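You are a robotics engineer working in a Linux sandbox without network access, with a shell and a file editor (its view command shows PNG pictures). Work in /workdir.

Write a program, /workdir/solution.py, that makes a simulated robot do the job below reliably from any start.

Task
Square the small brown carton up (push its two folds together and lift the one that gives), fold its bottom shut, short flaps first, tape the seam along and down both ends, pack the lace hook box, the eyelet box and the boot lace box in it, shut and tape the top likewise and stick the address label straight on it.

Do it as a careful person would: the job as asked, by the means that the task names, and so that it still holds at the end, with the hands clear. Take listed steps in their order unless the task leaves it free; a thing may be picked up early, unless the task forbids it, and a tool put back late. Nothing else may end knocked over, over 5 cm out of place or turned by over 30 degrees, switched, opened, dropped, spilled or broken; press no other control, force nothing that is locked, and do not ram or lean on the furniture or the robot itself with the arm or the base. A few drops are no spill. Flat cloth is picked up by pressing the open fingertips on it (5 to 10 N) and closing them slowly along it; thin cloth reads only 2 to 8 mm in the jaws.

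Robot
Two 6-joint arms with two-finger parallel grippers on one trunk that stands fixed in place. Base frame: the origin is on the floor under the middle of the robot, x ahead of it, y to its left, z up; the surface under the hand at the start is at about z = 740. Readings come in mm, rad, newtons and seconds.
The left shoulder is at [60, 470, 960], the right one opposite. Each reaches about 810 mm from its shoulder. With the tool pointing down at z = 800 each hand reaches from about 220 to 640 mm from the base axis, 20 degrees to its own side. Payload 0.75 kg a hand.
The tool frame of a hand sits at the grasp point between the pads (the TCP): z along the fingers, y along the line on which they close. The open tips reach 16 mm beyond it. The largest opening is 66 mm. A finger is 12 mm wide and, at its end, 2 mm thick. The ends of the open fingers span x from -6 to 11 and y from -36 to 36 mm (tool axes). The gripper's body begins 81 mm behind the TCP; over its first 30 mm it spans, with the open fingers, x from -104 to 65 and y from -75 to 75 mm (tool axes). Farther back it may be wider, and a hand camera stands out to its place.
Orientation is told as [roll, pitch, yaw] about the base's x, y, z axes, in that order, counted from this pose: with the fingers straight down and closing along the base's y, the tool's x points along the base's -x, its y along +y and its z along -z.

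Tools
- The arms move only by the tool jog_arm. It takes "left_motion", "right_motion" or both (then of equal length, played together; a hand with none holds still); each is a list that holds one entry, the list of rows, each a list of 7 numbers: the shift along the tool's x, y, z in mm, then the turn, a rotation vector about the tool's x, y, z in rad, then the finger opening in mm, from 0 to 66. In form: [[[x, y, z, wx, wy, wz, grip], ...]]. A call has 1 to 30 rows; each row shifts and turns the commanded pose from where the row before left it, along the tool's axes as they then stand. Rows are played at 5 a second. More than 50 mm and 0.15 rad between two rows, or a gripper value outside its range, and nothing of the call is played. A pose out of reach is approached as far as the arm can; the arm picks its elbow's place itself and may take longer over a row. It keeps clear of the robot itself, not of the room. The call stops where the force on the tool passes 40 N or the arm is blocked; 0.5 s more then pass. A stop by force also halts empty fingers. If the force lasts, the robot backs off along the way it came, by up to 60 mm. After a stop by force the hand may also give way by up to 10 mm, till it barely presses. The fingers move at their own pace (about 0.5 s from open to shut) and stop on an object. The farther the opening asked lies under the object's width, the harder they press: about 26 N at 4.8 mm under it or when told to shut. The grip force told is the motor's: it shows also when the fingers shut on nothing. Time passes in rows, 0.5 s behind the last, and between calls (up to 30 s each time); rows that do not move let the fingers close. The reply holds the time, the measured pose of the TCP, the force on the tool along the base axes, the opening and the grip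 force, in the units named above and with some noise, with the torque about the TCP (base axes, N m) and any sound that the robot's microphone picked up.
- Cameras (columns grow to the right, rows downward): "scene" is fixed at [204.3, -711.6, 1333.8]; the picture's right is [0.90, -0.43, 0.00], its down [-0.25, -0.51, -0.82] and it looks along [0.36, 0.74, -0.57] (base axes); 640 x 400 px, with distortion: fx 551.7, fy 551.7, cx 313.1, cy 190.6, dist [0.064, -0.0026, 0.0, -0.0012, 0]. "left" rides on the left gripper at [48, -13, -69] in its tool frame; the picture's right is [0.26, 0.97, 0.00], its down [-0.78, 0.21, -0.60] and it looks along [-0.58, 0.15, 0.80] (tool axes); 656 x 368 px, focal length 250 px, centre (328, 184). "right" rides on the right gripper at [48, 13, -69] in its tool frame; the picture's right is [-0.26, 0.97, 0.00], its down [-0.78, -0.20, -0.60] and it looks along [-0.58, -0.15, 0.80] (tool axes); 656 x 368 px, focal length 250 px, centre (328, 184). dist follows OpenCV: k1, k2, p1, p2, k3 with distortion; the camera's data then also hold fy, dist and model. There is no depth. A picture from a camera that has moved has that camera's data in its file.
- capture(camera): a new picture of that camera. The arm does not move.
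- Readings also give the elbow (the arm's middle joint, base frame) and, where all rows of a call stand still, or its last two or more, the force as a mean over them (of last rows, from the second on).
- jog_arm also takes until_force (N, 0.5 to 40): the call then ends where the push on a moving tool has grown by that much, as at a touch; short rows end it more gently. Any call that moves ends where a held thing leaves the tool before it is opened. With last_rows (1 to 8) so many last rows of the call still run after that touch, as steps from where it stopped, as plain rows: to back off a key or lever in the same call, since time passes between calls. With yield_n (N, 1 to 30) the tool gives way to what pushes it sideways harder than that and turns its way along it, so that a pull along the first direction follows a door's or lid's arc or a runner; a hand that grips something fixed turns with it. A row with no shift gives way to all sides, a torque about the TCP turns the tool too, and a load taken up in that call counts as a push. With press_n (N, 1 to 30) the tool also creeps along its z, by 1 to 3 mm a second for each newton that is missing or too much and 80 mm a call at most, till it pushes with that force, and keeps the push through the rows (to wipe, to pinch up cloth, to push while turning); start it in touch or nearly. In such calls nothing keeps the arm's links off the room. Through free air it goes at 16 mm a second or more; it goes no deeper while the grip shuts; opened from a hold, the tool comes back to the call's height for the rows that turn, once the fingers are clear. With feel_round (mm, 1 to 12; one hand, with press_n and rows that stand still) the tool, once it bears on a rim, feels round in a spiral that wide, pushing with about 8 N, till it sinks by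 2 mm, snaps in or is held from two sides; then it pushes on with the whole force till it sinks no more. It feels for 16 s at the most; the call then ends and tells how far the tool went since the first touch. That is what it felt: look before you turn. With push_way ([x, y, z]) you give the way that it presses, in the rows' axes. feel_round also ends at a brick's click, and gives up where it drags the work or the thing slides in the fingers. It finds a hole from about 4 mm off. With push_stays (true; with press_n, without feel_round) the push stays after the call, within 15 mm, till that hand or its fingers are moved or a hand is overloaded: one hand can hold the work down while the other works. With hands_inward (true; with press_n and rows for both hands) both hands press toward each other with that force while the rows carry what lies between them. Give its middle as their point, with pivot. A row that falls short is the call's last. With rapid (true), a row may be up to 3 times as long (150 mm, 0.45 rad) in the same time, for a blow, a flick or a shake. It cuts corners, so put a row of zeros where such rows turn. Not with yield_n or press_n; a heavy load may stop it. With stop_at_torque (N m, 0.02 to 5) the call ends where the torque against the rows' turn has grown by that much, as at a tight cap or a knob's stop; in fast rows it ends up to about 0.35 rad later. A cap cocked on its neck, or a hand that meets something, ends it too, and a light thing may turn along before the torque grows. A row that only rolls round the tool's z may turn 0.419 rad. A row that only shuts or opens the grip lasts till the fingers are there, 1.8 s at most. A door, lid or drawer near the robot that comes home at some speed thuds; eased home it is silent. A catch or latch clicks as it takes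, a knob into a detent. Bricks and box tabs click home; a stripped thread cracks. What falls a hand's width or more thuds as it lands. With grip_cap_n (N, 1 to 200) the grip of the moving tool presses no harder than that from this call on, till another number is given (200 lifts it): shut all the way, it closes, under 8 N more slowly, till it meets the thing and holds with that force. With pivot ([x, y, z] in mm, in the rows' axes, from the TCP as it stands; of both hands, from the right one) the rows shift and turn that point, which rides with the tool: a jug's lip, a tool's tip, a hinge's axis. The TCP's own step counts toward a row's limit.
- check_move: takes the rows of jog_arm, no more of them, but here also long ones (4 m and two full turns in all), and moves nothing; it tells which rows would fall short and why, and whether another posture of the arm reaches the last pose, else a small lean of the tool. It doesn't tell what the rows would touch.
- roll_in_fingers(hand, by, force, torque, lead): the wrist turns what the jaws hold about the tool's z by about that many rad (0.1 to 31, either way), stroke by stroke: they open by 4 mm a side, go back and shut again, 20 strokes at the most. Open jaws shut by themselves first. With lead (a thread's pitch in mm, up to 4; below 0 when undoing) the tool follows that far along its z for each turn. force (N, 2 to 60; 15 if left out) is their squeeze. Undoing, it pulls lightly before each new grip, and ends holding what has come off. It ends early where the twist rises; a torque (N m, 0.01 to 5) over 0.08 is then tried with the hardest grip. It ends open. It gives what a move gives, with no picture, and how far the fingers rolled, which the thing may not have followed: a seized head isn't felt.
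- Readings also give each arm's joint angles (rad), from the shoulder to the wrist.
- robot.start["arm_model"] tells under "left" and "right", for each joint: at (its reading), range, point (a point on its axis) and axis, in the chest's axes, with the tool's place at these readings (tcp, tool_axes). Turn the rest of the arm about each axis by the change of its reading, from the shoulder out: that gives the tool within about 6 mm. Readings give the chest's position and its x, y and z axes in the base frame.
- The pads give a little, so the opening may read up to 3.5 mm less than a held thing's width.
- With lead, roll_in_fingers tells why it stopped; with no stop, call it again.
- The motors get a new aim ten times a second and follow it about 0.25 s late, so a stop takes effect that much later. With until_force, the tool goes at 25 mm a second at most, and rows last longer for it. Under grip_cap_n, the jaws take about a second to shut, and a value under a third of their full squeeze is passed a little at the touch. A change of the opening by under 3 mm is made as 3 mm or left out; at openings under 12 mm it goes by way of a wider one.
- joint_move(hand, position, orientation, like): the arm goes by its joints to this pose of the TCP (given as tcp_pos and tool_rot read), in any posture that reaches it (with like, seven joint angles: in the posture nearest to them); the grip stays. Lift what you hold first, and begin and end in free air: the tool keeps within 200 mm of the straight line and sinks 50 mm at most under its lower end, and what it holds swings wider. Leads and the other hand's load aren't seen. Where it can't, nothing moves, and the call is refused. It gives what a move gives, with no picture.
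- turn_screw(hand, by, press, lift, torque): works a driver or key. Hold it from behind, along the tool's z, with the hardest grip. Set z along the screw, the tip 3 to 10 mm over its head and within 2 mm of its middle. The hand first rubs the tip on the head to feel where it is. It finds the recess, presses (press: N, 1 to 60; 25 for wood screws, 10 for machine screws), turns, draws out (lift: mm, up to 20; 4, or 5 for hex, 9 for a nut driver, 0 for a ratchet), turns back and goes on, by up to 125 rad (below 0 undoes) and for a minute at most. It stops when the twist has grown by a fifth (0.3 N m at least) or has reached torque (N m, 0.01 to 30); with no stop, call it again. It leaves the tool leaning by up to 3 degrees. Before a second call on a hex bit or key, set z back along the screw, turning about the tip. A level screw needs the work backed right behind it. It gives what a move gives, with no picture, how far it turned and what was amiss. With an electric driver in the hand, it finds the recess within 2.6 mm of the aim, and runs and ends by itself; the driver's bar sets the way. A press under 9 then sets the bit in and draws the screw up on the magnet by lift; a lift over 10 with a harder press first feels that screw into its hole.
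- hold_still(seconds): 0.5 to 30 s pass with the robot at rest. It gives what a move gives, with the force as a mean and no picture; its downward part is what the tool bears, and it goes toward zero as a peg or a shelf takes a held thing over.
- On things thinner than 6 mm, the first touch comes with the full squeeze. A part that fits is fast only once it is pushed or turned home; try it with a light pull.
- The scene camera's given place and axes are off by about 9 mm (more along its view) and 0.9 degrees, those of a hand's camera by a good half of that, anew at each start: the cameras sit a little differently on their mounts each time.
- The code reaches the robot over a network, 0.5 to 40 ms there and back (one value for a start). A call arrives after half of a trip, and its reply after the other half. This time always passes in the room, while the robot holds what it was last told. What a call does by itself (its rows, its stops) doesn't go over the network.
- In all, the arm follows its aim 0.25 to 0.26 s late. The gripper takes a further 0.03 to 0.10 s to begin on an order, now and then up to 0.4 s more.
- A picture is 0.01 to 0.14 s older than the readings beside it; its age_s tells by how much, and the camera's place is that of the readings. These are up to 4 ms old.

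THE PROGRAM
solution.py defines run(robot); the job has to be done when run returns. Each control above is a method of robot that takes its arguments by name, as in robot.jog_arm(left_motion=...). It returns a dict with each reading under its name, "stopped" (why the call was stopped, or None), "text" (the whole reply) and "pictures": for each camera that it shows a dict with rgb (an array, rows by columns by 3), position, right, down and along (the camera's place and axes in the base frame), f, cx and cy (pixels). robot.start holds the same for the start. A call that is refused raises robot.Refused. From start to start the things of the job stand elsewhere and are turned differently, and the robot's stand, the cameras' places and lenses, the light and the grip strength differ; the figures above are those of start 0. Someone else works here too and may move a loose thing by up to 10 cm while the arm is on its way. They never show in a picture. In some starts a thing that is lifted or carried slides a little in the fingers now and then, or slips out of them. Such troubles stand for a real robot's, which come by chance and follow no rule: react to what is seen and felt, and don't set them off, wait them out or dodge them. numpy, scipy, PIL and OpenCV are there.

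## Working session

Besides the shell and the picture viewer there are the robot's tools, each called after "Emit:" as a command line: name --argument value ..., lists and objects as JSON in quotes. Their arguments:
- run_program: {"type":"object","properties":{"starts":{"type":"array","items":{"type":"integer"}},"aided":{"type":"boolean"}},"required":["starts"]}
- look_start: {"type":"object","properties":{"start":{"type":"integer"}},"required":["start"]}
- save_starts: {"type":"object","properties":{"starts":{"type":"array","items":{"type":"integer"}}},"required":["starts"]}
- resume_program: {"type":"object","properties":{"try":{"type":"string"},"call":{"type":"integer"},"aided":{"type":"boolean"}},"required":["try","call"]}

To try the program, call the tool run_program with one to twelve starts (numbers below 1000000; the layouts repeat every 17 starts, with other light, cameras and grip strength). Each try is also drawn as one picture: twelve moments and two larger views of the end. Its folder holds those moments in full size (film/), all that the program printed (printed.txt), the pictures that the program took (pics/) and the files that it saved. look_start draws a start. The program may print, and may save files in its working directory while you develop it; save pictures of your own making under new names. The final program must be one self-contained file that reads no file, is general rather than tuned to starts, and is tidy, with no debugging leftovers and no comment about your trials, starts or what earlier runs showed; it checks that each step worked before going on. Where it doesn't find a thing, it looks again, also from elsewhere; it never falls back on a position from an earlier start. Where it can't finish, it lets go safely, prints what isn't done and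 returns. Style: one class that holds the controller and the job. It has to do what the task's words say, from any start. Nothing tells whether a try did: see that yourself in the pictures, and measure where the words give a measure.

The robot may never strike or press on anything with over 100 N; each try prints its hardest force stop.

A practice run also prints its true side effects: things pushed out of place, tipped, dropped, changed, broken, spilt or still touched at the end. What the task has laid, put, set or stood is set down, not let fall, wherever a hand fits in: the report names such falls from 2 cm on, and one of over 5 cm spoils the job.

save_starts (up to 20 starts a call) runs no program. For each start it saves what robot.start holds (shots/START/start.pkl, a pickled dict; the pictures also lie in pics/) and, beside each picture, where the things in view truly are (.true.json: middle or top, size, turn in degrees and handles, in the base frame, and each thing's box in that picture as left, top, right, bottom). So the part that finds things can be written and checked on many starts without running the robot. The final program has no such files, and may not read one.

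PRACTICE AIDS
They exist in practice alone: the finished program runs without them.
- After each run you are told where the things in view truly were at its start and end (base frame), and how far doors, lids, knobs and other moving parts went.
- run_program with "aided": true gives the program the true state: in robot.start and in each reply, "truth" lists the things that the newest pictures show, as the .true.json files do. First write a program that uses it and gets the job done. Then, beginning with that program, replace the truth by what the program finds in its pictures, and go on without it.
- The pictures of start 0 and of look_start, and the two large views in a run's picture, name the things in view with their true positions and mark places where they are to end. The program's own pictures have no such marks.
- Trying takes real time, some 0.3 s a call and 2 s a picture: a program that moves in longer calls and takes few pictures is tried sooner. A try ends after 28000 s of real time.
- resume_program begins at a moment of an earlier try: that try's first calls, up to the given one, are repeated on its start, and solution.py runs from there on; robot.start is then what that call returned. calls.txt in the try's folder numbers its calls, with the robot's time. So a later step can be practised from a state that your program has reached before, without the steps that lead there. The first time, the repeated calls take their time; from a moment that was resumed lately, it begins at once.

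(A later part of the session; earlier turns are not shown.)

View /workdir/tmp/v.png

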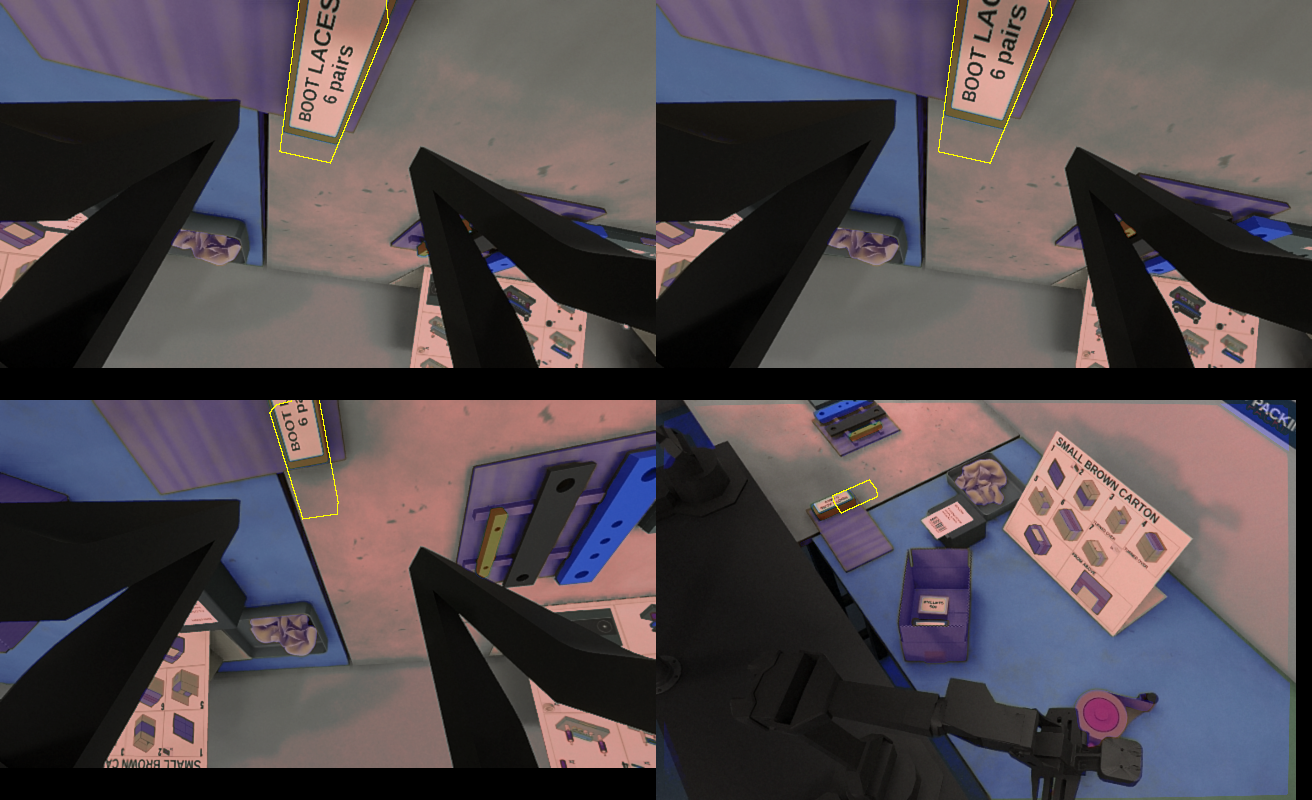

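```bash
cd /workdir; wc -l src/*.py; cat src/10_head.py src/20_motion.py
```

```text
   340 src/10_head.py
   364 src/20_motion.py
   213 src/30_vision.py
   149 src/40_survey.py
   296 src/50_square.py
   463 src/60_shut.py
   226 src/70_pack.py
    60 src/80_job.py
     4 src/90_run.py
  2115 total
"""Square up, shut, tape, fill and label the small brown carton.

Lengths are in mm and forces in N. Joint angles are in rad, all other angles in degrees. A pose is a tuple
(position, axes) or (position, axes, force that the tool is to exert), in the base frame.
"""
from contextlib import contextmanager, suppress
from functools import partial
from itertools import product
from types import SimpleNamespace as Record

import cv2
import numpy as np
from scipy.ndimage import map_coordinates
from scipy.optimize import least_squares
from scipy.spatial.transform import Rotation

X, Y, Z = np.eye(3)
UPRIGHT = np.c_[X, Z, -Y]
TABLE = 740.0

# The arms: shoulder, upper arm, forearm and hand, with six joints each.
SIDE = {'left': -1, 'right': 1}
UPPER_ARM, ELBOW_OFFSET, FOREARM, HAND = np.hypot(300, 60), np.arctan2(60, 300), 300.0, 200.0
JOINT_LOW = np.array([-3.054, -1.815, 0.035, -3.054, -1.8326, -3.054])
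JOINT_HIGH = np.array([1.75, 1.2217, 3.1067, 3.054, 2.199, 3.054])
JOINT_STEP = np.array([0.08, 0.08, 0.08, 0.13, 0.13, 0.14])
STIFFNESS = np.array([280, 240, 350, 55, 120, 14.0])  # N m per rad
FRICTION = np.array([3.3, 9, 8, 4.4, 5, 3.4]) / 1000  # rad by which a moving joint trails
SAG = np.array([0, 2.8, 1.4, 8, 2.5, 0]) / 1000  # rad per N m of the arm's own weight
DOWN = np.diag([-1.0, 1, -1])
FINGERTIP = np.array([3, 0, 17.0])

# Spheres (x, y, z, radius) in tool axes that cover a finger and the rest of the hand.
FINGER_SPHERES = np.array([[3, 2, 12, 6], [2, 4, 0, 9], [1, 6, -15, 13], [0, 6, -32, 19], [0, 6, -52, 25]], float)
HAND_SPHERES = np.array([[0, y, -85, 21] for y in (-58, -30, 0, 30, 58)] + [
    [54, 12, -82, 16], [54, -12, -82, 16], [32, 0, -98, 19], [-55, 0, -118, 25], [-92, 8, -119, 29],
    [-92, -8, -119, 29], [-10, 0, -120, 35], [-10, 0, -157, 35]], float)

# Places (middle, half size) that the arms keep out of: table, own base and mast, leaflet and wall.
ROOM = [((400, 0, TABLE - 200), (900, 1500, 200)), ((-40, 0, 650), (200, 900, 192)), ((-200, 0, 1200), (220, 200, 600)),
        ((820, -190, 900), (200, 230, 200)), ((920, 0, 1000), (200, 1500, 600))]

# Colours as (log red/green, log blue/green), counted from those of the green mat.
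COLOURS = {'mat': [(0, 0)], 'card': [(0.42, -0.175)], 'white': [(0.21, 0.16)], 'red': [(1.15, 0.03)],
           'amber': [(0.54, -0.45), (0.66, -0.75)], 'yellow': [(0.44, -1.15), (0.42, -0.75)], 'green': [(-0.32, -0.36)],
           'blue': [(-0.12, 0.58)], 'cloth': [(0.85, -0.3)]}

# The carton's half length, half width and half height between its creases, its flaps and its card.
LONG, SHORT, HIGH, FLAP, CARD = 100.0, 70.0, 50.5, 70.0, 3.5
GOODS = {'lace hook box': ('blue', (80, 50, 35)), 'eyelet box': ('yellow', (70, 50, 32)),
         'boot lace box': ('green', (115, 44, 30))}
# Where the carton is best worked on (x, y, yaw), and how far it may be placed off that.
FOLDING_SPOT, BOTTOM_SPOT, TOP_SPOT, TURNED_YAW = (350, -185, 92), (369, -180, 35), (364, -180, 53), 25
SHIFTS = sorted((np.hypot(x, y) / 12 + abs(yaw) / 4, (x, y, yaw))
                for x, y, yaw in product(range(-120, 121, 10), range(-120, 121, 10), (0, 4, -4, 8, -8)))
RIGHTMOST_SPOT, BOARD_SHIFT = (370, -200, 43), 38
BOARD, LABEL, FEEDER = (140, 250, 9), (114, 76, 0.4), (118, 120, 75)

# Where the goods go in the carton (see by_carton), their lean on the way in, and the grasp's dip and offset.
STOWAGE = {'lace hook box': Record(along=-32, across=17, depth=94.5, lean=10, grasp=(66, 20)),
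           'eyelet box': Record(along=29, across=19, depth=94.5, lean=-10, grasp=(66, 18)),
           'boot lace box': Record(along=-8, across=0, depth=60.5, lean=0, grasp=(76, 22))}
PASSING_GRASPS = [(heading, dip, beyond, depth) for dip, beyond, depth in ((70, 0, 2), (55, 0, 2), (45, -15, 4), (36, -22, 6))
                  for heading in (0, 180)]
PASSING_SPOTS = sorted(product(range(260, 440, 20), range(-100, 120, 20), (0, -30, 30, -60, 60)),
                       key=lambda spot: abs(spot[0] - 300) / 8 + abs(spot[1] + 20) + abs(spot[2]) / 2)
LABEL_GRASPS = list(product((40, 30, 48, 0, 15), (20, 28), (90, -90)))

# How each hand folds a flap: which one, how far aside, and choices for its dip (at first, at last) and its roll.
SHORT_PUSHERS = {'right': (3, 0, [(35, 42), (50, 55)], (180, 0)), 'left': (1, 0, [(35, 42)], (0, 180))}
LONG_PUSHERS = {'right': (0, 10, [(45, 55), (58, 66)], (180, 0)), 'left': (2, 28, [(38, 36)], (0,))}

# Where the left hand holds the shut flaps (see holding): astride the seam, and beside it.
ON_SEAM, BY_SEAM = (-52, -2, 0, -25), (0, 55, 0, 0)

# How a short flap is folded: the opening, and the leading fingertip's place inside and above the flap's crease.
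FOLDING = [(12, -34, 53), (21, 4, 56), (36, 26, 49), (51, 42, 35), (66, 52, 17)]
STRADDLING = 66, 53, -31

# Ways to set the hands at the lying carton, in order of liking.
STOPS = [*product((0, 15, -15, 30, -30), (46, 50, 54), (90, -90)), (45, 46, -90), (-45, 46, 90)]
ROLLS = [(90,), (-90,)]
CLAMP_ROLLS = 0, -12, -24, 30, 55
RAISINGS = list(product((0, 20, -20, 35), (12, 20, 27)))

# The tape gun in its own axes: x from handle to nose, z along the axle of the roll.
GUN_ROLL, GUN_ROLLER, GUN_GRIP = np.array([33.5, 7, 0]), np.array([141.5, -50.5, 0]), np.array([-77, -17.5, -3])
GUN_WEIGHT, GUN_DROOP = 4.9, 7.1
GUN_PUSH, GUN_TWIST = 8, 7  # a firm push of the roller on a wall, and how far that twists the gun in the fingers
FAR_STARTS = (78, -45), (75, -45), (72, -45), (69, -36)  # the gun's pitch, and the roller's height from the top
NEAR_PITCHES = 38, 40, 41.5
PRESSINGS = [(0.45, 0), (0.6, 0), (0.75, 0), (0.9, 0), (1.05, 0), (1.2, 0), (1.1, 13), (1.1, -13), (1.1, -30), (1.1, 30),
             (1.5, 0), (1.5, 13), (1.5, -13)]  # how firmly the roller is pressed on, and how far aside of its aim
WALL = LONG + CARD + 12  # from the carton's middle to the roller's axle, with the roller on an end wall


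# ---------------------------------------------------------------------------------------------------- geometry

def unit(v):
    return np.asarray(v, float) / np.linalg.norm(v)


def level(azimuth):
    """The level direction at this angle from x."""
    return np.array([np.cos(np.radians(azimuth)), np.sin(np.radians(azimuth)), 0])


def bearing(v):
    return np.degrees(np.arctan2(v[1], v[0]))


def wrap(angle, period=360):
    return (angle + period / 2) % period - period / 2


def blend(a, b, angle):
    """The direction a, turned by the angle toward b."""
    return a * np.cos(np.radians(angle)) + b * np.sin(np.radians(angle))


def spin(axis, rad):
    """Rotations about base axis 0, 1 or 2, for one angle or an array of them."""
    i, j = (axis + 1) % 3, (axis + 2) % 3
    m = np.zeros(np.shape(rad) + (3, 3))
    m[..., axis, axis] = 1
    m[..., i, i] = m[..., j, j] = np.cos(rad)
    m[..., j, i], m[..., i, j] = np.sin(rad), -np.sin(rad)
    return m


def turn(vector):
    """The rotation with this rotation vector."""
    return Rotation.from_rotvec(np.radians(vector)).as_matrix()


def yawed(angle):
    return spin(2, np.radians(angle))


def rotvec(axes):
    return Rotation.from_matrix(axes).as_rotvec()


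def frame(z, x):
    """Tool axes with this z, and with x as near to the given direction as can be."""
    y = unit(np.cross(z, x))
    return np.c_[np.cross(y, unit(z)), y, unit(z)]


def pointing(azimuth, dip, roll=0):
    """Tool axes that point this way and this far under level; at roll 0 the hand's camera is underneath."""
    return yawed(azimuth) @ spin(1, np.radians(dip - 90)) @ DOWN @ yawed(roll)


def tip_at(point, axes, tip=FINGERTIP):
    """The pose that puts a point of the tool at a point of the room."""
    return point - axes @ tip, axes


def shifted(pose, by):
    return (pose[0] + by, *pose[1:])


def relative(place, pose):
    """A pose, told in the axes of a place."""
    return place[1].T @ (pose[0] - place[0]), place[1].T @ pose[1]


def absolute(place, pose):
    """A pose that is told in the axes of a place, told in the base frame."""
    return place[0] + place[1] @ pose[0], place[1] @ pose[1]


def between(a, b, step=25, twist=7):
    """Poses on the straight way from a to b, without a."""
    w = rotvec(b[1] @ a[1].T)
    n = int(max(np.linalg.norm(b[0] - a[0]) / step, np.degrees(np.linalg.norm(w)) / twist)) + 1
    return divide(a, b, n)


def divide(a, b, n):
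    t = np.arange(1, n + 1)[:, None] / n
    return list(zip(a[0] + (b[0] - a[0]) * t, Rotation.from_rotvec(rotvec(b[1] @ a[1].T) * t).as_matrix() @ a[1]))


# -------------------------------------------------------------------------------------------------- kinematics

def other(hand):
    return 'left' if hand == 'right' else 'right'


def shoulder(hand):
    return np.array([60, -470.0 * SIDE[hand], 960])


def chain(hand, q):
    """Where the links are at joint angles q (one set or many)."""
    s, q = SIDE[hand], np.asarray(q).T
    waist = spin(2, s * q[0])
    fore = waist @ spin(1, q[1] + q[2])
    rolled = fore @ spin(2, s * q[3])
    axes = rolled @ spin(1, q[4]) @ spin(2, s * q[5])
    elbow = shoulder(hand) + UPPER_ARM * (waist @ spin(1, q[1] + ELBOW_OFFSET))[..., 2]
    wrist = elbow + FOREARM * fore[..., 2]
    hinges = [s * waist[..., 2], waist[..., 1], waist[..., 1], s * fore[..., 2], rolled[..., 1], s * axes[..., 2]]
    return Record(tcp=wrist + HAND * axes[..., 2], axes=axes, elbow=elbow, wrist=wrist, hinges=np.array(hinges))


def forward(hand, q):
    links = chain(hand, q)
    return links.tcp, links.axes


def jacobian(hand, q, point=None):
    """How each joint shifts a point that rides on the tool, and turns the tool."""
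    links = chain(hand, q)
    pivots = np.array([shoulder(hand)] * 2 + [links.elbow] + [links.wrist] * 3)
    return np.c_[np.cross(links.hinges, (links.tcp if point is None else point) - pivots), links.hinges].T


def inverse(hand, poses, bend):
    """Joint angles along the poses, with the wrist bent to this side (1 or -1); NaN where they are too far."""
    s, axes = SIDE[hand], np.array([pose[1] for pose in poses])
    d = np.array([pose[0] for pose in poses]) - HAND * axes[..., 2] - shoulder(hand)
    cosine = ((d ** 2).sum(1) - UPPER_ARM ** 2 - FOREARM ** 2) / (2 * UPPER_ARM * FOREARM)
    elbow = np.arccos(np.where(np.abs(cosine) <= 1, cosine, np.nan))
    waist = np.arctan2(d[:, 1], d[:, 0])
    upper = (np.arctan2(np.hypot(d[:, 0], d[:, 1]), d[:, 2])
             - np.arctan2(FOREARM * np.sin(elbow), UPPER_ARM + FOREARM * np.cos(elbow)))
    m = (spin(2, waist) @ spin(1, upper + elbow)).transpose(0, 2, 1) @ axes
    first = np.unwrap(np.arctan2(bend * m[:, 1, 2], bend * m[:, 0, 2]))
    last = np.unwrap(np.arctan2(bend * m[:, 2, 1], -bend * m[:, 2, 0]))
    return np.c_[s * waist, upper - ELBOW_OFFSET, elbow + ELBOW_OFFSET, s * first,
                 bend * np.arccos(np.clip(m[:, 2, 2], -1, 1)), s * last]


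def row_count(a, b):
    """How many rows it takes from joint angles a to b."""
    return np.abs((b - a) / JOINT_STEP).max(-1)


def joint_line(a, b):
    """Small joint steps from a to b; the rolling joints rest while the wrist is so straight that poses can't steer them."""
    fine = np.linspace(a, b, 60)
    share = np.cumsum(np.clip(np.abs(fine[:, 4]) / 0.15 - 1.5, 1e-6, 1))
    fine[:, 3::2] = a[3::2] + np.outer((share - share[0]) / np.ptp(share), (b - a)[3::2])
    done = np.r_[0, row_count(fine[:-1], fine[1:]).cumsum()]
    marks = np.linspace(0, done[-1], int(done[-1]) + 2)[1:]
    return np.stack([np.interp(marks, done, angles) for angles in fine.T], 1)


def give(hand, q, sense, loads):
    """How far beyond q to aim the soft joints, for friction in this sense, weight, and loads (point, force)."""
    links = chain(hand, q)

    def torque(point, force):
        return jacobian(hand, q, point)[:3].T @ force / 1000

    weight = torque(links.wrist + links.axes @ [-15, 0, 90], 9 * Z)
    weight[:3] += torque((links.elbow + links.wrist) / 2, 9 * Z)[:3]
    weight[:2] += torque((links.elbow + shoulder(hand)) / 2, 8 * Z)[:2]
    friction = FRICTION + [0, 0.0013 * abs(weight[1]), 0, 0, 0, 0]
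    load = sum(torque(links.tcp + links.axes @ point, force) for point, force in loads)
    return sense * friction + weight * SAG + load / STIFFNESS


# ------------------------------------------------------------------------- shapes: lists of convex sets of points

CORNERS = np.array(list(product((0, 1), repeat=3)), float)


def brick(low, high):
    return low + CORNERS * np.subtract(high, low)


def block(size, shift=0):
    """A box that stands on the origin, or this far along x from it."""
    return brick((shift - size[0] / 2, -size[1] / 2, 0), (shift + size[0] / 2, size[1] / 2, size[2]))


def drum(middle, radius, low, high):
    return np.array([middle + radius * level(a) + Z * z for a in range(0, 360, 15) for z in (low, high)])


def placed(parts, origin, axes):
    return [origin + part @ axes.T for part in parts]


def dots(parts):
    """Points spread over the edges and faces of the parts."""
    points = np.vstack([(part[:, None] * t + part * (1 - t)).reshape(-1, 3) for part in parts for t in (0.25, 0.5)])
    return points[np.unique(np.round(points / 12) @ [1e6, 1e3, 1], return_index=True)[1]]


def gaps(points, boxes):
    """The distance from each box (middles, half sizes, axes) to each point; below 0 for a point inside it."""
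    middles, halves, axes = boxes
    beyond = np.abs(points[..., None, :, :] @ axes - middles[:, None] @ axes) - halves[:, None]
    return np.linalg.norm(np.maximum(beyond, 0), axis=-1) + np.minimum(beyond.max(-1), 0)


def tube(skew, upper, lower):
    """The carton about its middle, long sides along x; flaps are listed from the -y side, anticlockwise."""
    corners = [X * LONG * a + level(skew) * SHORT * b for a, b in ((-1, -1), (1, -1), (1, 1), (-1, 1), (-1, -1))]
    parts = []
    for i, (a, b) in enumerate(zip(corners, corners[1:])):
        along, high = unit(b - a), HIGH - CARD * (i % 2)
        out = np.cross(along, Z)
        parts.append(a - Z * high + CORNERS @ [b - a, out * CARD, Z * 2 * high])
        for up, angle in ((Z, min(upper[i], 90)), (-Z, lower[i])):
            edges = [b - a - 3 * along, blend(up, -out, angle) * FLAP, blend(out, up, angle) * CARD]
            parts.append(a + 1.5 * along + up * high + CORNERS @ edges)
    return parts


def lying_carton(at):
    """at: x, y and yaw of the wall on the table, and the angle to which the carton is open."""
    angle = np.clip(at[3], 0, 135)
    middle = np.r_[at[:2], TABLE + CARD] + blend(level(at[2]), Z, angle) * SHORT
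    return placed(tube(angle, [0] * 4, [0] * 4), middle, yawed(at[2]) @ UPRIGHT)


def upturned_carton(at):
    """at: x, y, yaw, the angle of the corners, and the angles of the four flaps on top; it stands on the others."""
    return placed(tube(at[3], at[4:8], [0] * 4), np.r_[at[:2], TABLE + FLAP + HIGH], yawed(at[2]))
< truncated lines 337-449 >
...text else hands:
                self.resync(hand)
            cause = stopped or 'out of reach'
            raise (Slipped if 'left the tool' in cause else RuntimeError)(f'the move was stopped ({cause})')

    def follow(self, paths, pushes=None):
        """Play equally long joint paths, with the force that each tool is to exert at each step."""
        rows = {hand: [] for hand in paths}
        for i in range(len(next(iter(paths.values())))):
            ends = {}
            for hand, path in paths.items():
                if pushes:
                    self.arm[hand].push = pushes[hand][i]
                ends[hand] = forward(hand, self.order(hand, path[i]))
            count = max(len(between(self.arm[hand].command, end, 48, 8.3)) for hand, end in ends.items())
            for hand, end in ends.items():
                arm = self.arm[hand]
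                for p, axes in divide(arm.command, end, count):
                    back = arm.command[1].T
                    rows[hand].append(np.r_[back @ (p - arm.command[0]), rotvec(back @ axes), arm.grip].tolist())
                    arm.command = p, axes
        for first in range(0, len(rows[hand]), 30):
            self.call('jog_arm', **{hand + '_motion': [rows[hand][first:first + 30]] for hand in rows})
            self.heed(rows)

    def play(self, **poses):
        """Pass through equally long lists of poses."""
        paths = {}
        for hand, way in poses.items():
            now = self.arm[hand].goal
            paths[hand] = path = inverse(hand, way, np.sign(now[4]))
            if not (self.reserve(hand, path).min() > 0 and np.abs(np.diff([now, *path], axis=0)).max() < 0.9):
                raise Unreachable(f'the {hand} arm cannot reach its place')
        self.follow(paths, {hand: [pose[2] if len(pose) > 2 else np.zeros(3) for pose in way]
                            for hand, way in poses.items()})

    def move(self, step=25, rows=1, **targets):
        """Go straight to the poses, by at most this step a row, and change the push evenly on the way."""
        count = max(rows, *(len(between(self.aim(hand), pose, step)) for hand, pose in targets.items()))
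        ways = {}
        for hand, pose in targets.items():
            pushes = np.linspace(self.arm[hand].push, pose[2] if len(pose) > 2 else np.zeros(3), count + 1)[1:]
            ways[hand] = [(*at, push) for at, push in zip(divide(self.aim(hand), pose, count), pushes)]
        self.play(**ways)

    def nudge(self, hand, by, step=25):
        self.move(step, **{hand: shifted(self.aim(hand), by)})

    def settle(self, *hands, within=1.5):
        """In free air: trim the command till the joints are at their goal."""
        for _ in range(3):
            errors = {hand: self.arm[hand].goal - self.joints(hand) for hand in hands}
            off = [hand for hand in hands if np.linalg.norm(self.miss(hand)) > within or np.abs(errors[hand]).max() > 0.012]
            if not off:
                return
            for hand in off:
                arm, error = self.arm[hand], errors[hand]
                large = np.abs(error) > within / 1000
                arm.bias = np.clip(arm.bias + 0.8 * error * large, -0.05, 0.05)
                arm.sense = np.where(large, arm.sense + 0.7 * (np.sign(error) - arm.sense), arm.sense)
            self.follow({hand: [self.arm[hand].goal] for hand in off})

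    def set_down(self, hand, rest, above=20):
        """From this far above a pose, lower the hand till its load stands, or a little below the pose."""
        self.move(15, **{hand: shifted(rest, above * Z)})
        self.settle(hand)
        for height in range(above - 8, -6, -4):
            self.move(4, **{hand: shifted(rest, height * Z)})
            if self.miss(hand)[2] > 5:
                return self.move(4, **{hand: shifted(rest, (height + 3) * Z)})

    def fingers(self, hand, opening):
        """Open or shut the fingers, and give the width at which they end."""
        self.arm[hand].grip = float(opening)
        with suppress(Slipped):
            self.follow({hand: [self.arm[hand].goal] * 7})
        return self.width(hand)

    def wait(self, seconds):
        return self.call('hold_still', seconds=seconds)

    # ------------------------------------------------------------------------------------------------ planning

    def spheres(self, hand, path, opening):
        """Middles and radii of spheres that cover the arm (the first ten), its hand and its load along a path."""
        links = chain(hand, path)
        finger = FINGER_SPHERES + [0, opening / 2, 0, 0]
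        local = np.vstack([finger, finger * [1, -1, 1, 1], HAND_SPHERES, self.arm[hand].spheres])
        upper = [shoulder(hand) + (links.elbow - shoulder(hand)) * t for t in (0, 0.33, 0.66, 1)]
        fore = [links.elbow + (links.wrist - links.elbow) * t for t in (0.2, 0.4, 0.55, 0.7, 0.85, 1)]
        carried = links.tcp[:, None] + local[:, :3] @ links.axes.transpose(0, 2, 1)
        return np.concatenate([np.stack(upper + fore, 1), carried], 1), np.r_[62, [42] * 3, [35] * 6, local[:, 3]]

    def obstacles(self, ignore=()):
        """Upright boxes (middles, half sizes, axes) round the room's fixtures and the parts of all known things."""
        boxes = [(middle, half, np.eye(3)) for middle, half in ROOM['table' in ignore:]]
        for name, thing in self.things.items():
            if name not in ignore:
                axes = yawed(thing.at[2])
                for part in (thing.bulk or thing.shape)(thing.at):
                    low, high = (part @ axes).min(0), (part @ axes).max(0)
                    boxes.append((axes @ (low + high) / 2, (high - low) / 2, axes))
        arms = {hand: self.spheres(hand, arm.goal[None], arm.grip) for hand, arm in self.arm.items()
                if hand not in ignore}
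        return Record(boxes=[np.array(column) for column in zip(*boxes)], arms=arms)

    def reserve(self, hand, path):
        """At each step of a path, by how much the joint that is nearest to a limit could still turn."""
        readings = path - self.arm[hand].offset
        return np.minimum(readings - JOINT_LOW, JOINT_HIGH - readings).min(1)

    def clearances(self, hand, path, obstacles, opening=None):
        """For each step of a joint path, the clearance from each obstacle and from each limit of the arm."""
        points, radii = self.spheres(hand, path, self.arm[hand].grip if opening is None else opening)
        rooms = [(gaps(points[:, 2:], obstacles.boxes) - radii[2:]).min(2)]

        def apart(a, a_radii, b, b_radii):
            return (np.linalg.norm(a[:, :, None] - b[:, None], axis=3) - a_radii[:, None] - b_radii).min((1, 2))

        rooms += [apart(points, radii, *arm) for name, arm in obstacles.arms.items() if name != hand]
        rooms.append(apart(points[:, 10:], radii[10:], points[:, :7], radii[:7]))
        rooms.append(300 * self.reserve(hand, path) - 8)
        stretch = np.linalg.norm(points[:, 9] - shoulder(hand), axis=1)
        outward = UPPER_ARM * np.sin(path[:, 1] + ELBOW_OFFSET) + FOREARM * np.sin(path[:, 1] + path[:, 2])
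        rooms += [stretch - 125, 2 * (602 - stretch), (outward - 25) / 2]
        return np.nan_to_num(np.column_stack(rooms), nan=-1000)

    def room(self, hand, path, obstacles, opening=None):
        return self.clearances(hand, path, obstacles, opening).min(1)

    def leeway(self, parts, *ignore, fixtures=True):
        """How far the parts keep from all things but those named, the room's fixtures and the table's edge."""
        points, boxes = dots(parts), self.obstacles((*ignore, *SIDE)).boxes
        room = gaps(points, [column[1 if fixtures else len(ROOM):] for column in boxes]).min()
        return min(room, points[:, 0].min() - 185, points[:, 0].mean() - self.edge - 45) if fixtures else room

    @contextmanager
    def supposing(self, name, at):
        """Plan as if a thing were at another place."""
        thing = self.things[name]
        before, thing.at = thing.at, at
        try:
            yield
        finally:
            thing.at = before

    def choose(self, hand, options, ignore=(), opening=None, enough=12):
        """Of (choice, poses) in order of liking, the first that has room all along, else the roomiest.

        Gives the choice, the joint angles for its first pose, and its least room.
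        """
        obstacles, best = self.obstacles(ignore), Record(room=-np.inf, choice=None)
        for choice, poses in options:
            way = poses[:1] + [pose for a, b in zip(poses, poses[1:]) for pose in between(a, b)]
            paths = [inverse(hand, way, bend) for bend in (1, -1)]
            for path in sorted(paths, key=lambda path: np.abs(path[:, [3, 5]]).max(0).sum()):
                if self.reserve(hand, path).min() > 0:
                    room = min(self.room(hand, path, obstacles, opening).min(), 200 * np.abs(path[:, 4]).min() - 25)
                    if room > best.room + 2:
                        best = Record(choice=choice, start=path[0], end=path[-1], room=room)
                    if best.room >= enough:
                        return best
        return best

    def least_room(self):
        """The spheres and boxes are ample, so a step that has failed may cut into them more each time."""
        return -4 - 7 * min(self.retries, 3)

    def prepare(self, hand, options, ignore=(), opening=None, enough=12):
        """Choose among the options and go to the first pose of the chosen one."""
        best = self.choose(hand, options, ignore, opening, enough)
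        if best.room < self.least_room():
            raise RuntimeError(f'there is no room for the {hand} hand')
        self.travel(hand, best.start, opening)
        return best.choice

    def route(self, hand, goal, opening, direct=True, margin=18):
        """A joint path to the goal that keeps clear of everything: straight, or by via points found from both ends.

        A load is tipped little more or less on the way than at the ends.
        """
        ends, obstacles = np.array([self.arm[hand].goal, goal]), self.obstacles()
        at_ends = self.clearances(hand, ends, obstacles, opening)

        def tilts(path):
            return chain(hand, path).axes[:, 2] @ (self.arm[hand].grasp[1][2] if self.arm[hand].held else np.zeros(3))

        def free(a, b):
            path = joint_line(a, b)
            slack = 0.36 - 0.015 * margin
            if tilts(path).min() < 0.75 * tilts(ends).min() - slack or tilts(path).max() > tilts(ends).max() + 3 * slack:
                return False
            need = np.minimum(margin, (at_ends - 1 + row_count(path[:, None], ends)[..., None]).min(1))
            rolled_straight = np.abs(np.diff(np.r_[a[3], path[:, 3]])) @ (np.abs(path[:, 4]) < 0.2)
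            return rolled_straight < 0.1 and (self.clearances(hand, path, obstacles, opening) >= need).all()

        def length(vias):
            return sum(row_count(a, b) + 10 * (a[4] * b[4] < 0) for a, b in zip(vias, vias[1:]))

        def extended(tree, via):
            nearest = sorted(tree, key=lambda vias: length(vias) + 1.5 * length([vias[-1], via]))[:3]
            return next(([*vias, via] for vias in nearest if free(vias[-1], via)), None)

        trees, found = [[[end]] for end in ends], [ends] if direct and free(*ends) else []
        for attempt in range(0 if found else 900):
            via = self.via_point(hand, ends, min(1.0, 0.3 + attempt / 150))
            if abs(via[4]) > 0.3 and free(via, via):
                head, tail = grown = [extended(tree, via) for tree in trees]
                for tree, vias in zip(trees, grown):
                    tree += [vias] if vias else []
                found += [head + tail[-2::-1]] if head and tail else []
            if found and attempt > 70:
                break
            margin -= 0.014
        if not found:
            raise RuntimeError(f'there is no free way for the {hand} arm')
        vias = min(found, key=length)
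        return np.vstack([joint_line(a, b) for a, b in zip(vias, vias[1:])])

    def via_point(self, hand, ends, scale):
        """Random joint angles above one end of a route, or off its middle."""
        if self.random.random() < 0.5:
            q = ends[self.random.integers(2)]
            lift = (Z + self.random.normal(0, 0.4, 3)) * self.random.uniform(0, 260) * scale
            via = inverse(hand, [shifted(forward(hand, q), lift)], np.sign(q[4]))[0]
            return np.r_[via[:3], q[3:]] if abs(via[4]) < 0.3 or np.abs(via - q)[3:].max() > 0.7 else via
        middle = ends[0] + (ends[1] - ends[0]) * self.random.random(6)
        return middle + scale * self.random.normal([0, -0.4, 0, 0, 0, 0], [0.3, 0.4, 0.4, 0.8, 0.8, 0.8])

    def travel(self, hand, goal, opening=None):
        """Go to these joint angles round all that is in the way, and set the fingers meanwhile."""
        arm = self.arm[hand]
        for attempt in range(4):
            path = self.route(hand, goal, max(arm.grip, opening or 0), attempt == 0)
            arm.bias, arm.push = np.zeros(6), np.zeros(3)
            try:
                if arm.adrift:
                    self.anchor(hand)
                arm.grip = arm.grip if opening is None else float(opening)
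                self.follow({hand: np.vstack([path, goal])})
                if np.abs(self.joints(hand) - goal).max() < 0.2:
                    if arm.adrift:
                        self.anchor(hand)
                        self.follow({hand: [goal]})
                    return
            except RuntimeError as trouble:
                if 'out of reach' not in str(trouble):
                    raise
            self.resync(hand)
        raise RuntimeError(f'the {hand} arm did not get to its place')

    def withdraw(self, hand, distance=110):
        """Draw the hand away from what it is at, by the roomiest straight way."""
        pose, obstacles, bend = self.aim(hand), self.obstacles(), np.sign(self.arm[hand].goal[4])
        ways = [divide(pose, shifted(pose, distance * unit(up * Z - back * pose[1][:, 2])), 6)
                for up, back in ((1, 0), (1, 1), (0, 1))]
        rooms = [np.minimum(self.room(hand, inverse(hand, way, bend), obstacles), 20).sum() for way in ways]
        self.play(**{hand: ways[np.argmax(rooms)]})

    def park(self, hand):
        """Take a hand out of the way, high up on its own side and out of the scene camera's line of sight."""
        spots = np.array([[waist, lean, elbow, 0, 1.2, 0] for waist in (0, -0.4, -0.8)
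                          for lean, elbow in ((-0.45, 1.9), (-1.0, 2.4))])
        sight = np.linspace(self.nominal['scene'][0], (400, -150, 820), 20)
        off_sight = np.linalg.norm(self.spheres(hand, spots, 66)[0][:, 3:, None] - sight, axis=3).min((1, 2))
        merit = np.minimum(off_sight, 170) + 10 * np.minimum(self.room(hand, spots, self.obstacles()), 30)
        self.travel(hand, spots[merit.argmax()])
```

```bash
cd /workdir; tail -n 8 src/10_head.py; sed -n 1,112p src/20_motion.py
```

```text
    """The shape of a rigid thing that stands level; at: x, y, yaw, z."""
    return lambda at: placed(parts, np.r_[at[:2], at[3]], yawed(at[2]))


GUN_GRASP = GUN_GRIP, pointing(0, 35 - GUN_DROOP)
GUN_BODY = [brick((-153.5, -27.5, -16), (-26, -10, 14)), drum(GUN_ROLL, 52.5, -24, 24),
            brick((-40, -63, -29), (153, 0, 27))]
GUN_OUTLINE = [np.vstack([GUN_BODY[1], drum(GUN_ROLLER, 12, -24, 24)]), brick((-40, -45, -29), (141, 0, -26))]


class Slipped(RuntimeError):
    """What the fingers held has left them."""


class Unreachable(RuntimeError):
    """A move was not begun, since the arm could not make it."""


class CartonPacker:
    """The controller of both arms, the cameras, and the job."""

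    def __init__(self, robot):
        self.robot, self.reply, self.heard = robot, robot.start, ''
        self.random = np.random.default_rng(0)
        self.things, self.mat_colour, self.nominal, self.edge = {}, {}, {}, 0
        self.retries, self.gun_home, self.aside, self.caught, self.torn = 0, None, 0, False, False
        self.spot, self.label_hold, self.label_laid = None, None, False
        self.mount = {camera: np.zeros(6) for camera in ('scene', *SIDE)}
        self.arm = {hand: Record(offset=np.zeros(6), grip=66.0, tip=FINGERTIP, held=None, loads=[],
                                 spheres=np.zeros((0, 4))) for hand in SIDE}
        for hand in SIDE:
            self.resync(hand)

    # ------------------------------------------------------------------------------------------------ readings

    def call(self, control, **arguments):
        self.reply = getattr(self.robot, control)(**arguments)
        self.heard += ' '.join(line for line in self.reply['text'].split('\n') if 'heard' in line)
        return self.reply

    def read_pose(self, hand):
        axes = Rotation.from_euler('xyz', self.reply[hand + '_tool_rot']).as_matrix() @ DOWN
        return np.array(self.reply[hand + '_tcp_pos']), axes

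    def read_joints(self, hand, pose=None):
        """The joint readings, sharpened by the tool's pose, which is told more finely."""
        q = np.delete(self.reply[hand + '_joint angles'], 2)
        (p, axes), (read_p, read_axes) = forward(hand, q), pose or self.read_pose(hand)
        weight = 1 / np.repeat([0.15, 0.0005], 3)
        error = np.r_[read_p - p, rotvec(read_axes @ axes.T)] * weight
        system = np.vstack([jacobian(hand, q) * weight[:, None], np.eye(6) / 0.002])
        return q + np.linalg.lstsq(system, np.r_[error, np.zeros(6)], rcond=None)[0]

    def joints(self, hand):
        return self.read_joints(hand) + self.arm[hand].offset

    def pose(self, hand):
        """Where the tool truly is."""
        return forward(hand, self.joints(hand))

    def aim(self, hand):
        """Where the tool is meant to be."""
        return forward(hand, self.arm[hand].goal)

    def miss(self, hand):
        """The way from where the fingertips are meant to be to where they are."""
        (p, axes), (aim, aim_axes) = self.pose(hand), self.aim(hand)
        return p - aim + (axes - aim_axes) @ self.arm[hand].tip

    def width(self, hand):
        return self.reply[hand + '_width']

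    # -------------------------------------------------------------------------------------------------- motion

    def resync(self, hand):
        """Go on from where the arm is, as the robot does after a stop; the commanded pose is then only guessed."""
        arm = self.arm[hand]
        arm.sense, arm.bias, arm.push = np.zeros(6), np.zeros(6), np.zeros(3)
        arm.goal, arm.adrift = self.joints(hand), True
        arm.command = forward(hand, self.order(hand, arm.goal))

    def order(self, hand, q):
        """Take q as the arm's goal, and give the joint angles to command for it."""
        arm = self.arm[hand]
        arm.sense, arm.goal = np.clip(arm.sense + (q - arm.goal) / 0.004, -1, 1), q
        command = q - arm.offset + arm.bias + give(hand, q, arm.sense, [(arm.tip, arm.push)] + arm.loads)
        return np.clip(command, JOINT_LOW + 0.004, JOINT_HIGH - 0.004)

    def anchor(self, hand):
        """In free air: learn the commanded pose anew, by an absolute move or else from where the arm rests."""
        arm = self.arm[hand]
        command = self.order(hand, arm.goal)
        if abs(arm.goal[4]) > 0.2 and self.room(hand, arm.goal[None], self.obstacles())[0] > 15:
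            p, axes = forward(hand, command)
            with suppress(self.robot.Refused):
                self.call('joint_move', hand=hand, position=p.tolist(), like=np.insert(command, 2, 0).tolist(),
                          orientation=Rotation.from_matrix(axes @ DOWN).as_euler('xyz').tolist())
                arm.command, arm.adrift = (p, axes), False
                return self.heed([hand])
        arm.command = forward(hand, command + self.joints(hand) - arm.goal)

    def heed(self, hands):
        """Break off if the last move of these hands did not run to its end."""
        stopped, text = self.reply['stopped'], self.reply['text']
        if stopped or 'out of reach' in text:
            for hand in SIDE if 'measured one' in text else hands:
                self.resync(hand)
            cause = stopped or 'out of reach'
            raise (Slipped if 'left the tool' in cause else RuntimeError)(f'the move was stopped ({cause})')

    def follow(self, paths, pushes=None):
        """Play equally long joint paths, with the force that each tool is to exert at each step."""
        rows = {hand: [] for hand in paths}
        for i in range(len(next(iter(paths.values())))):
            ends = {}
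            for hand, path in paths.items():
                if pushes:
                    self.arm[hand].push = pushes[hand][i]
                ends[hand] = forward(hand, self.order(hand, path[i]))
            count = max(len(between(self.arm[hand].command, end, 48, 8.3)) for hand, end in ends.items())
```

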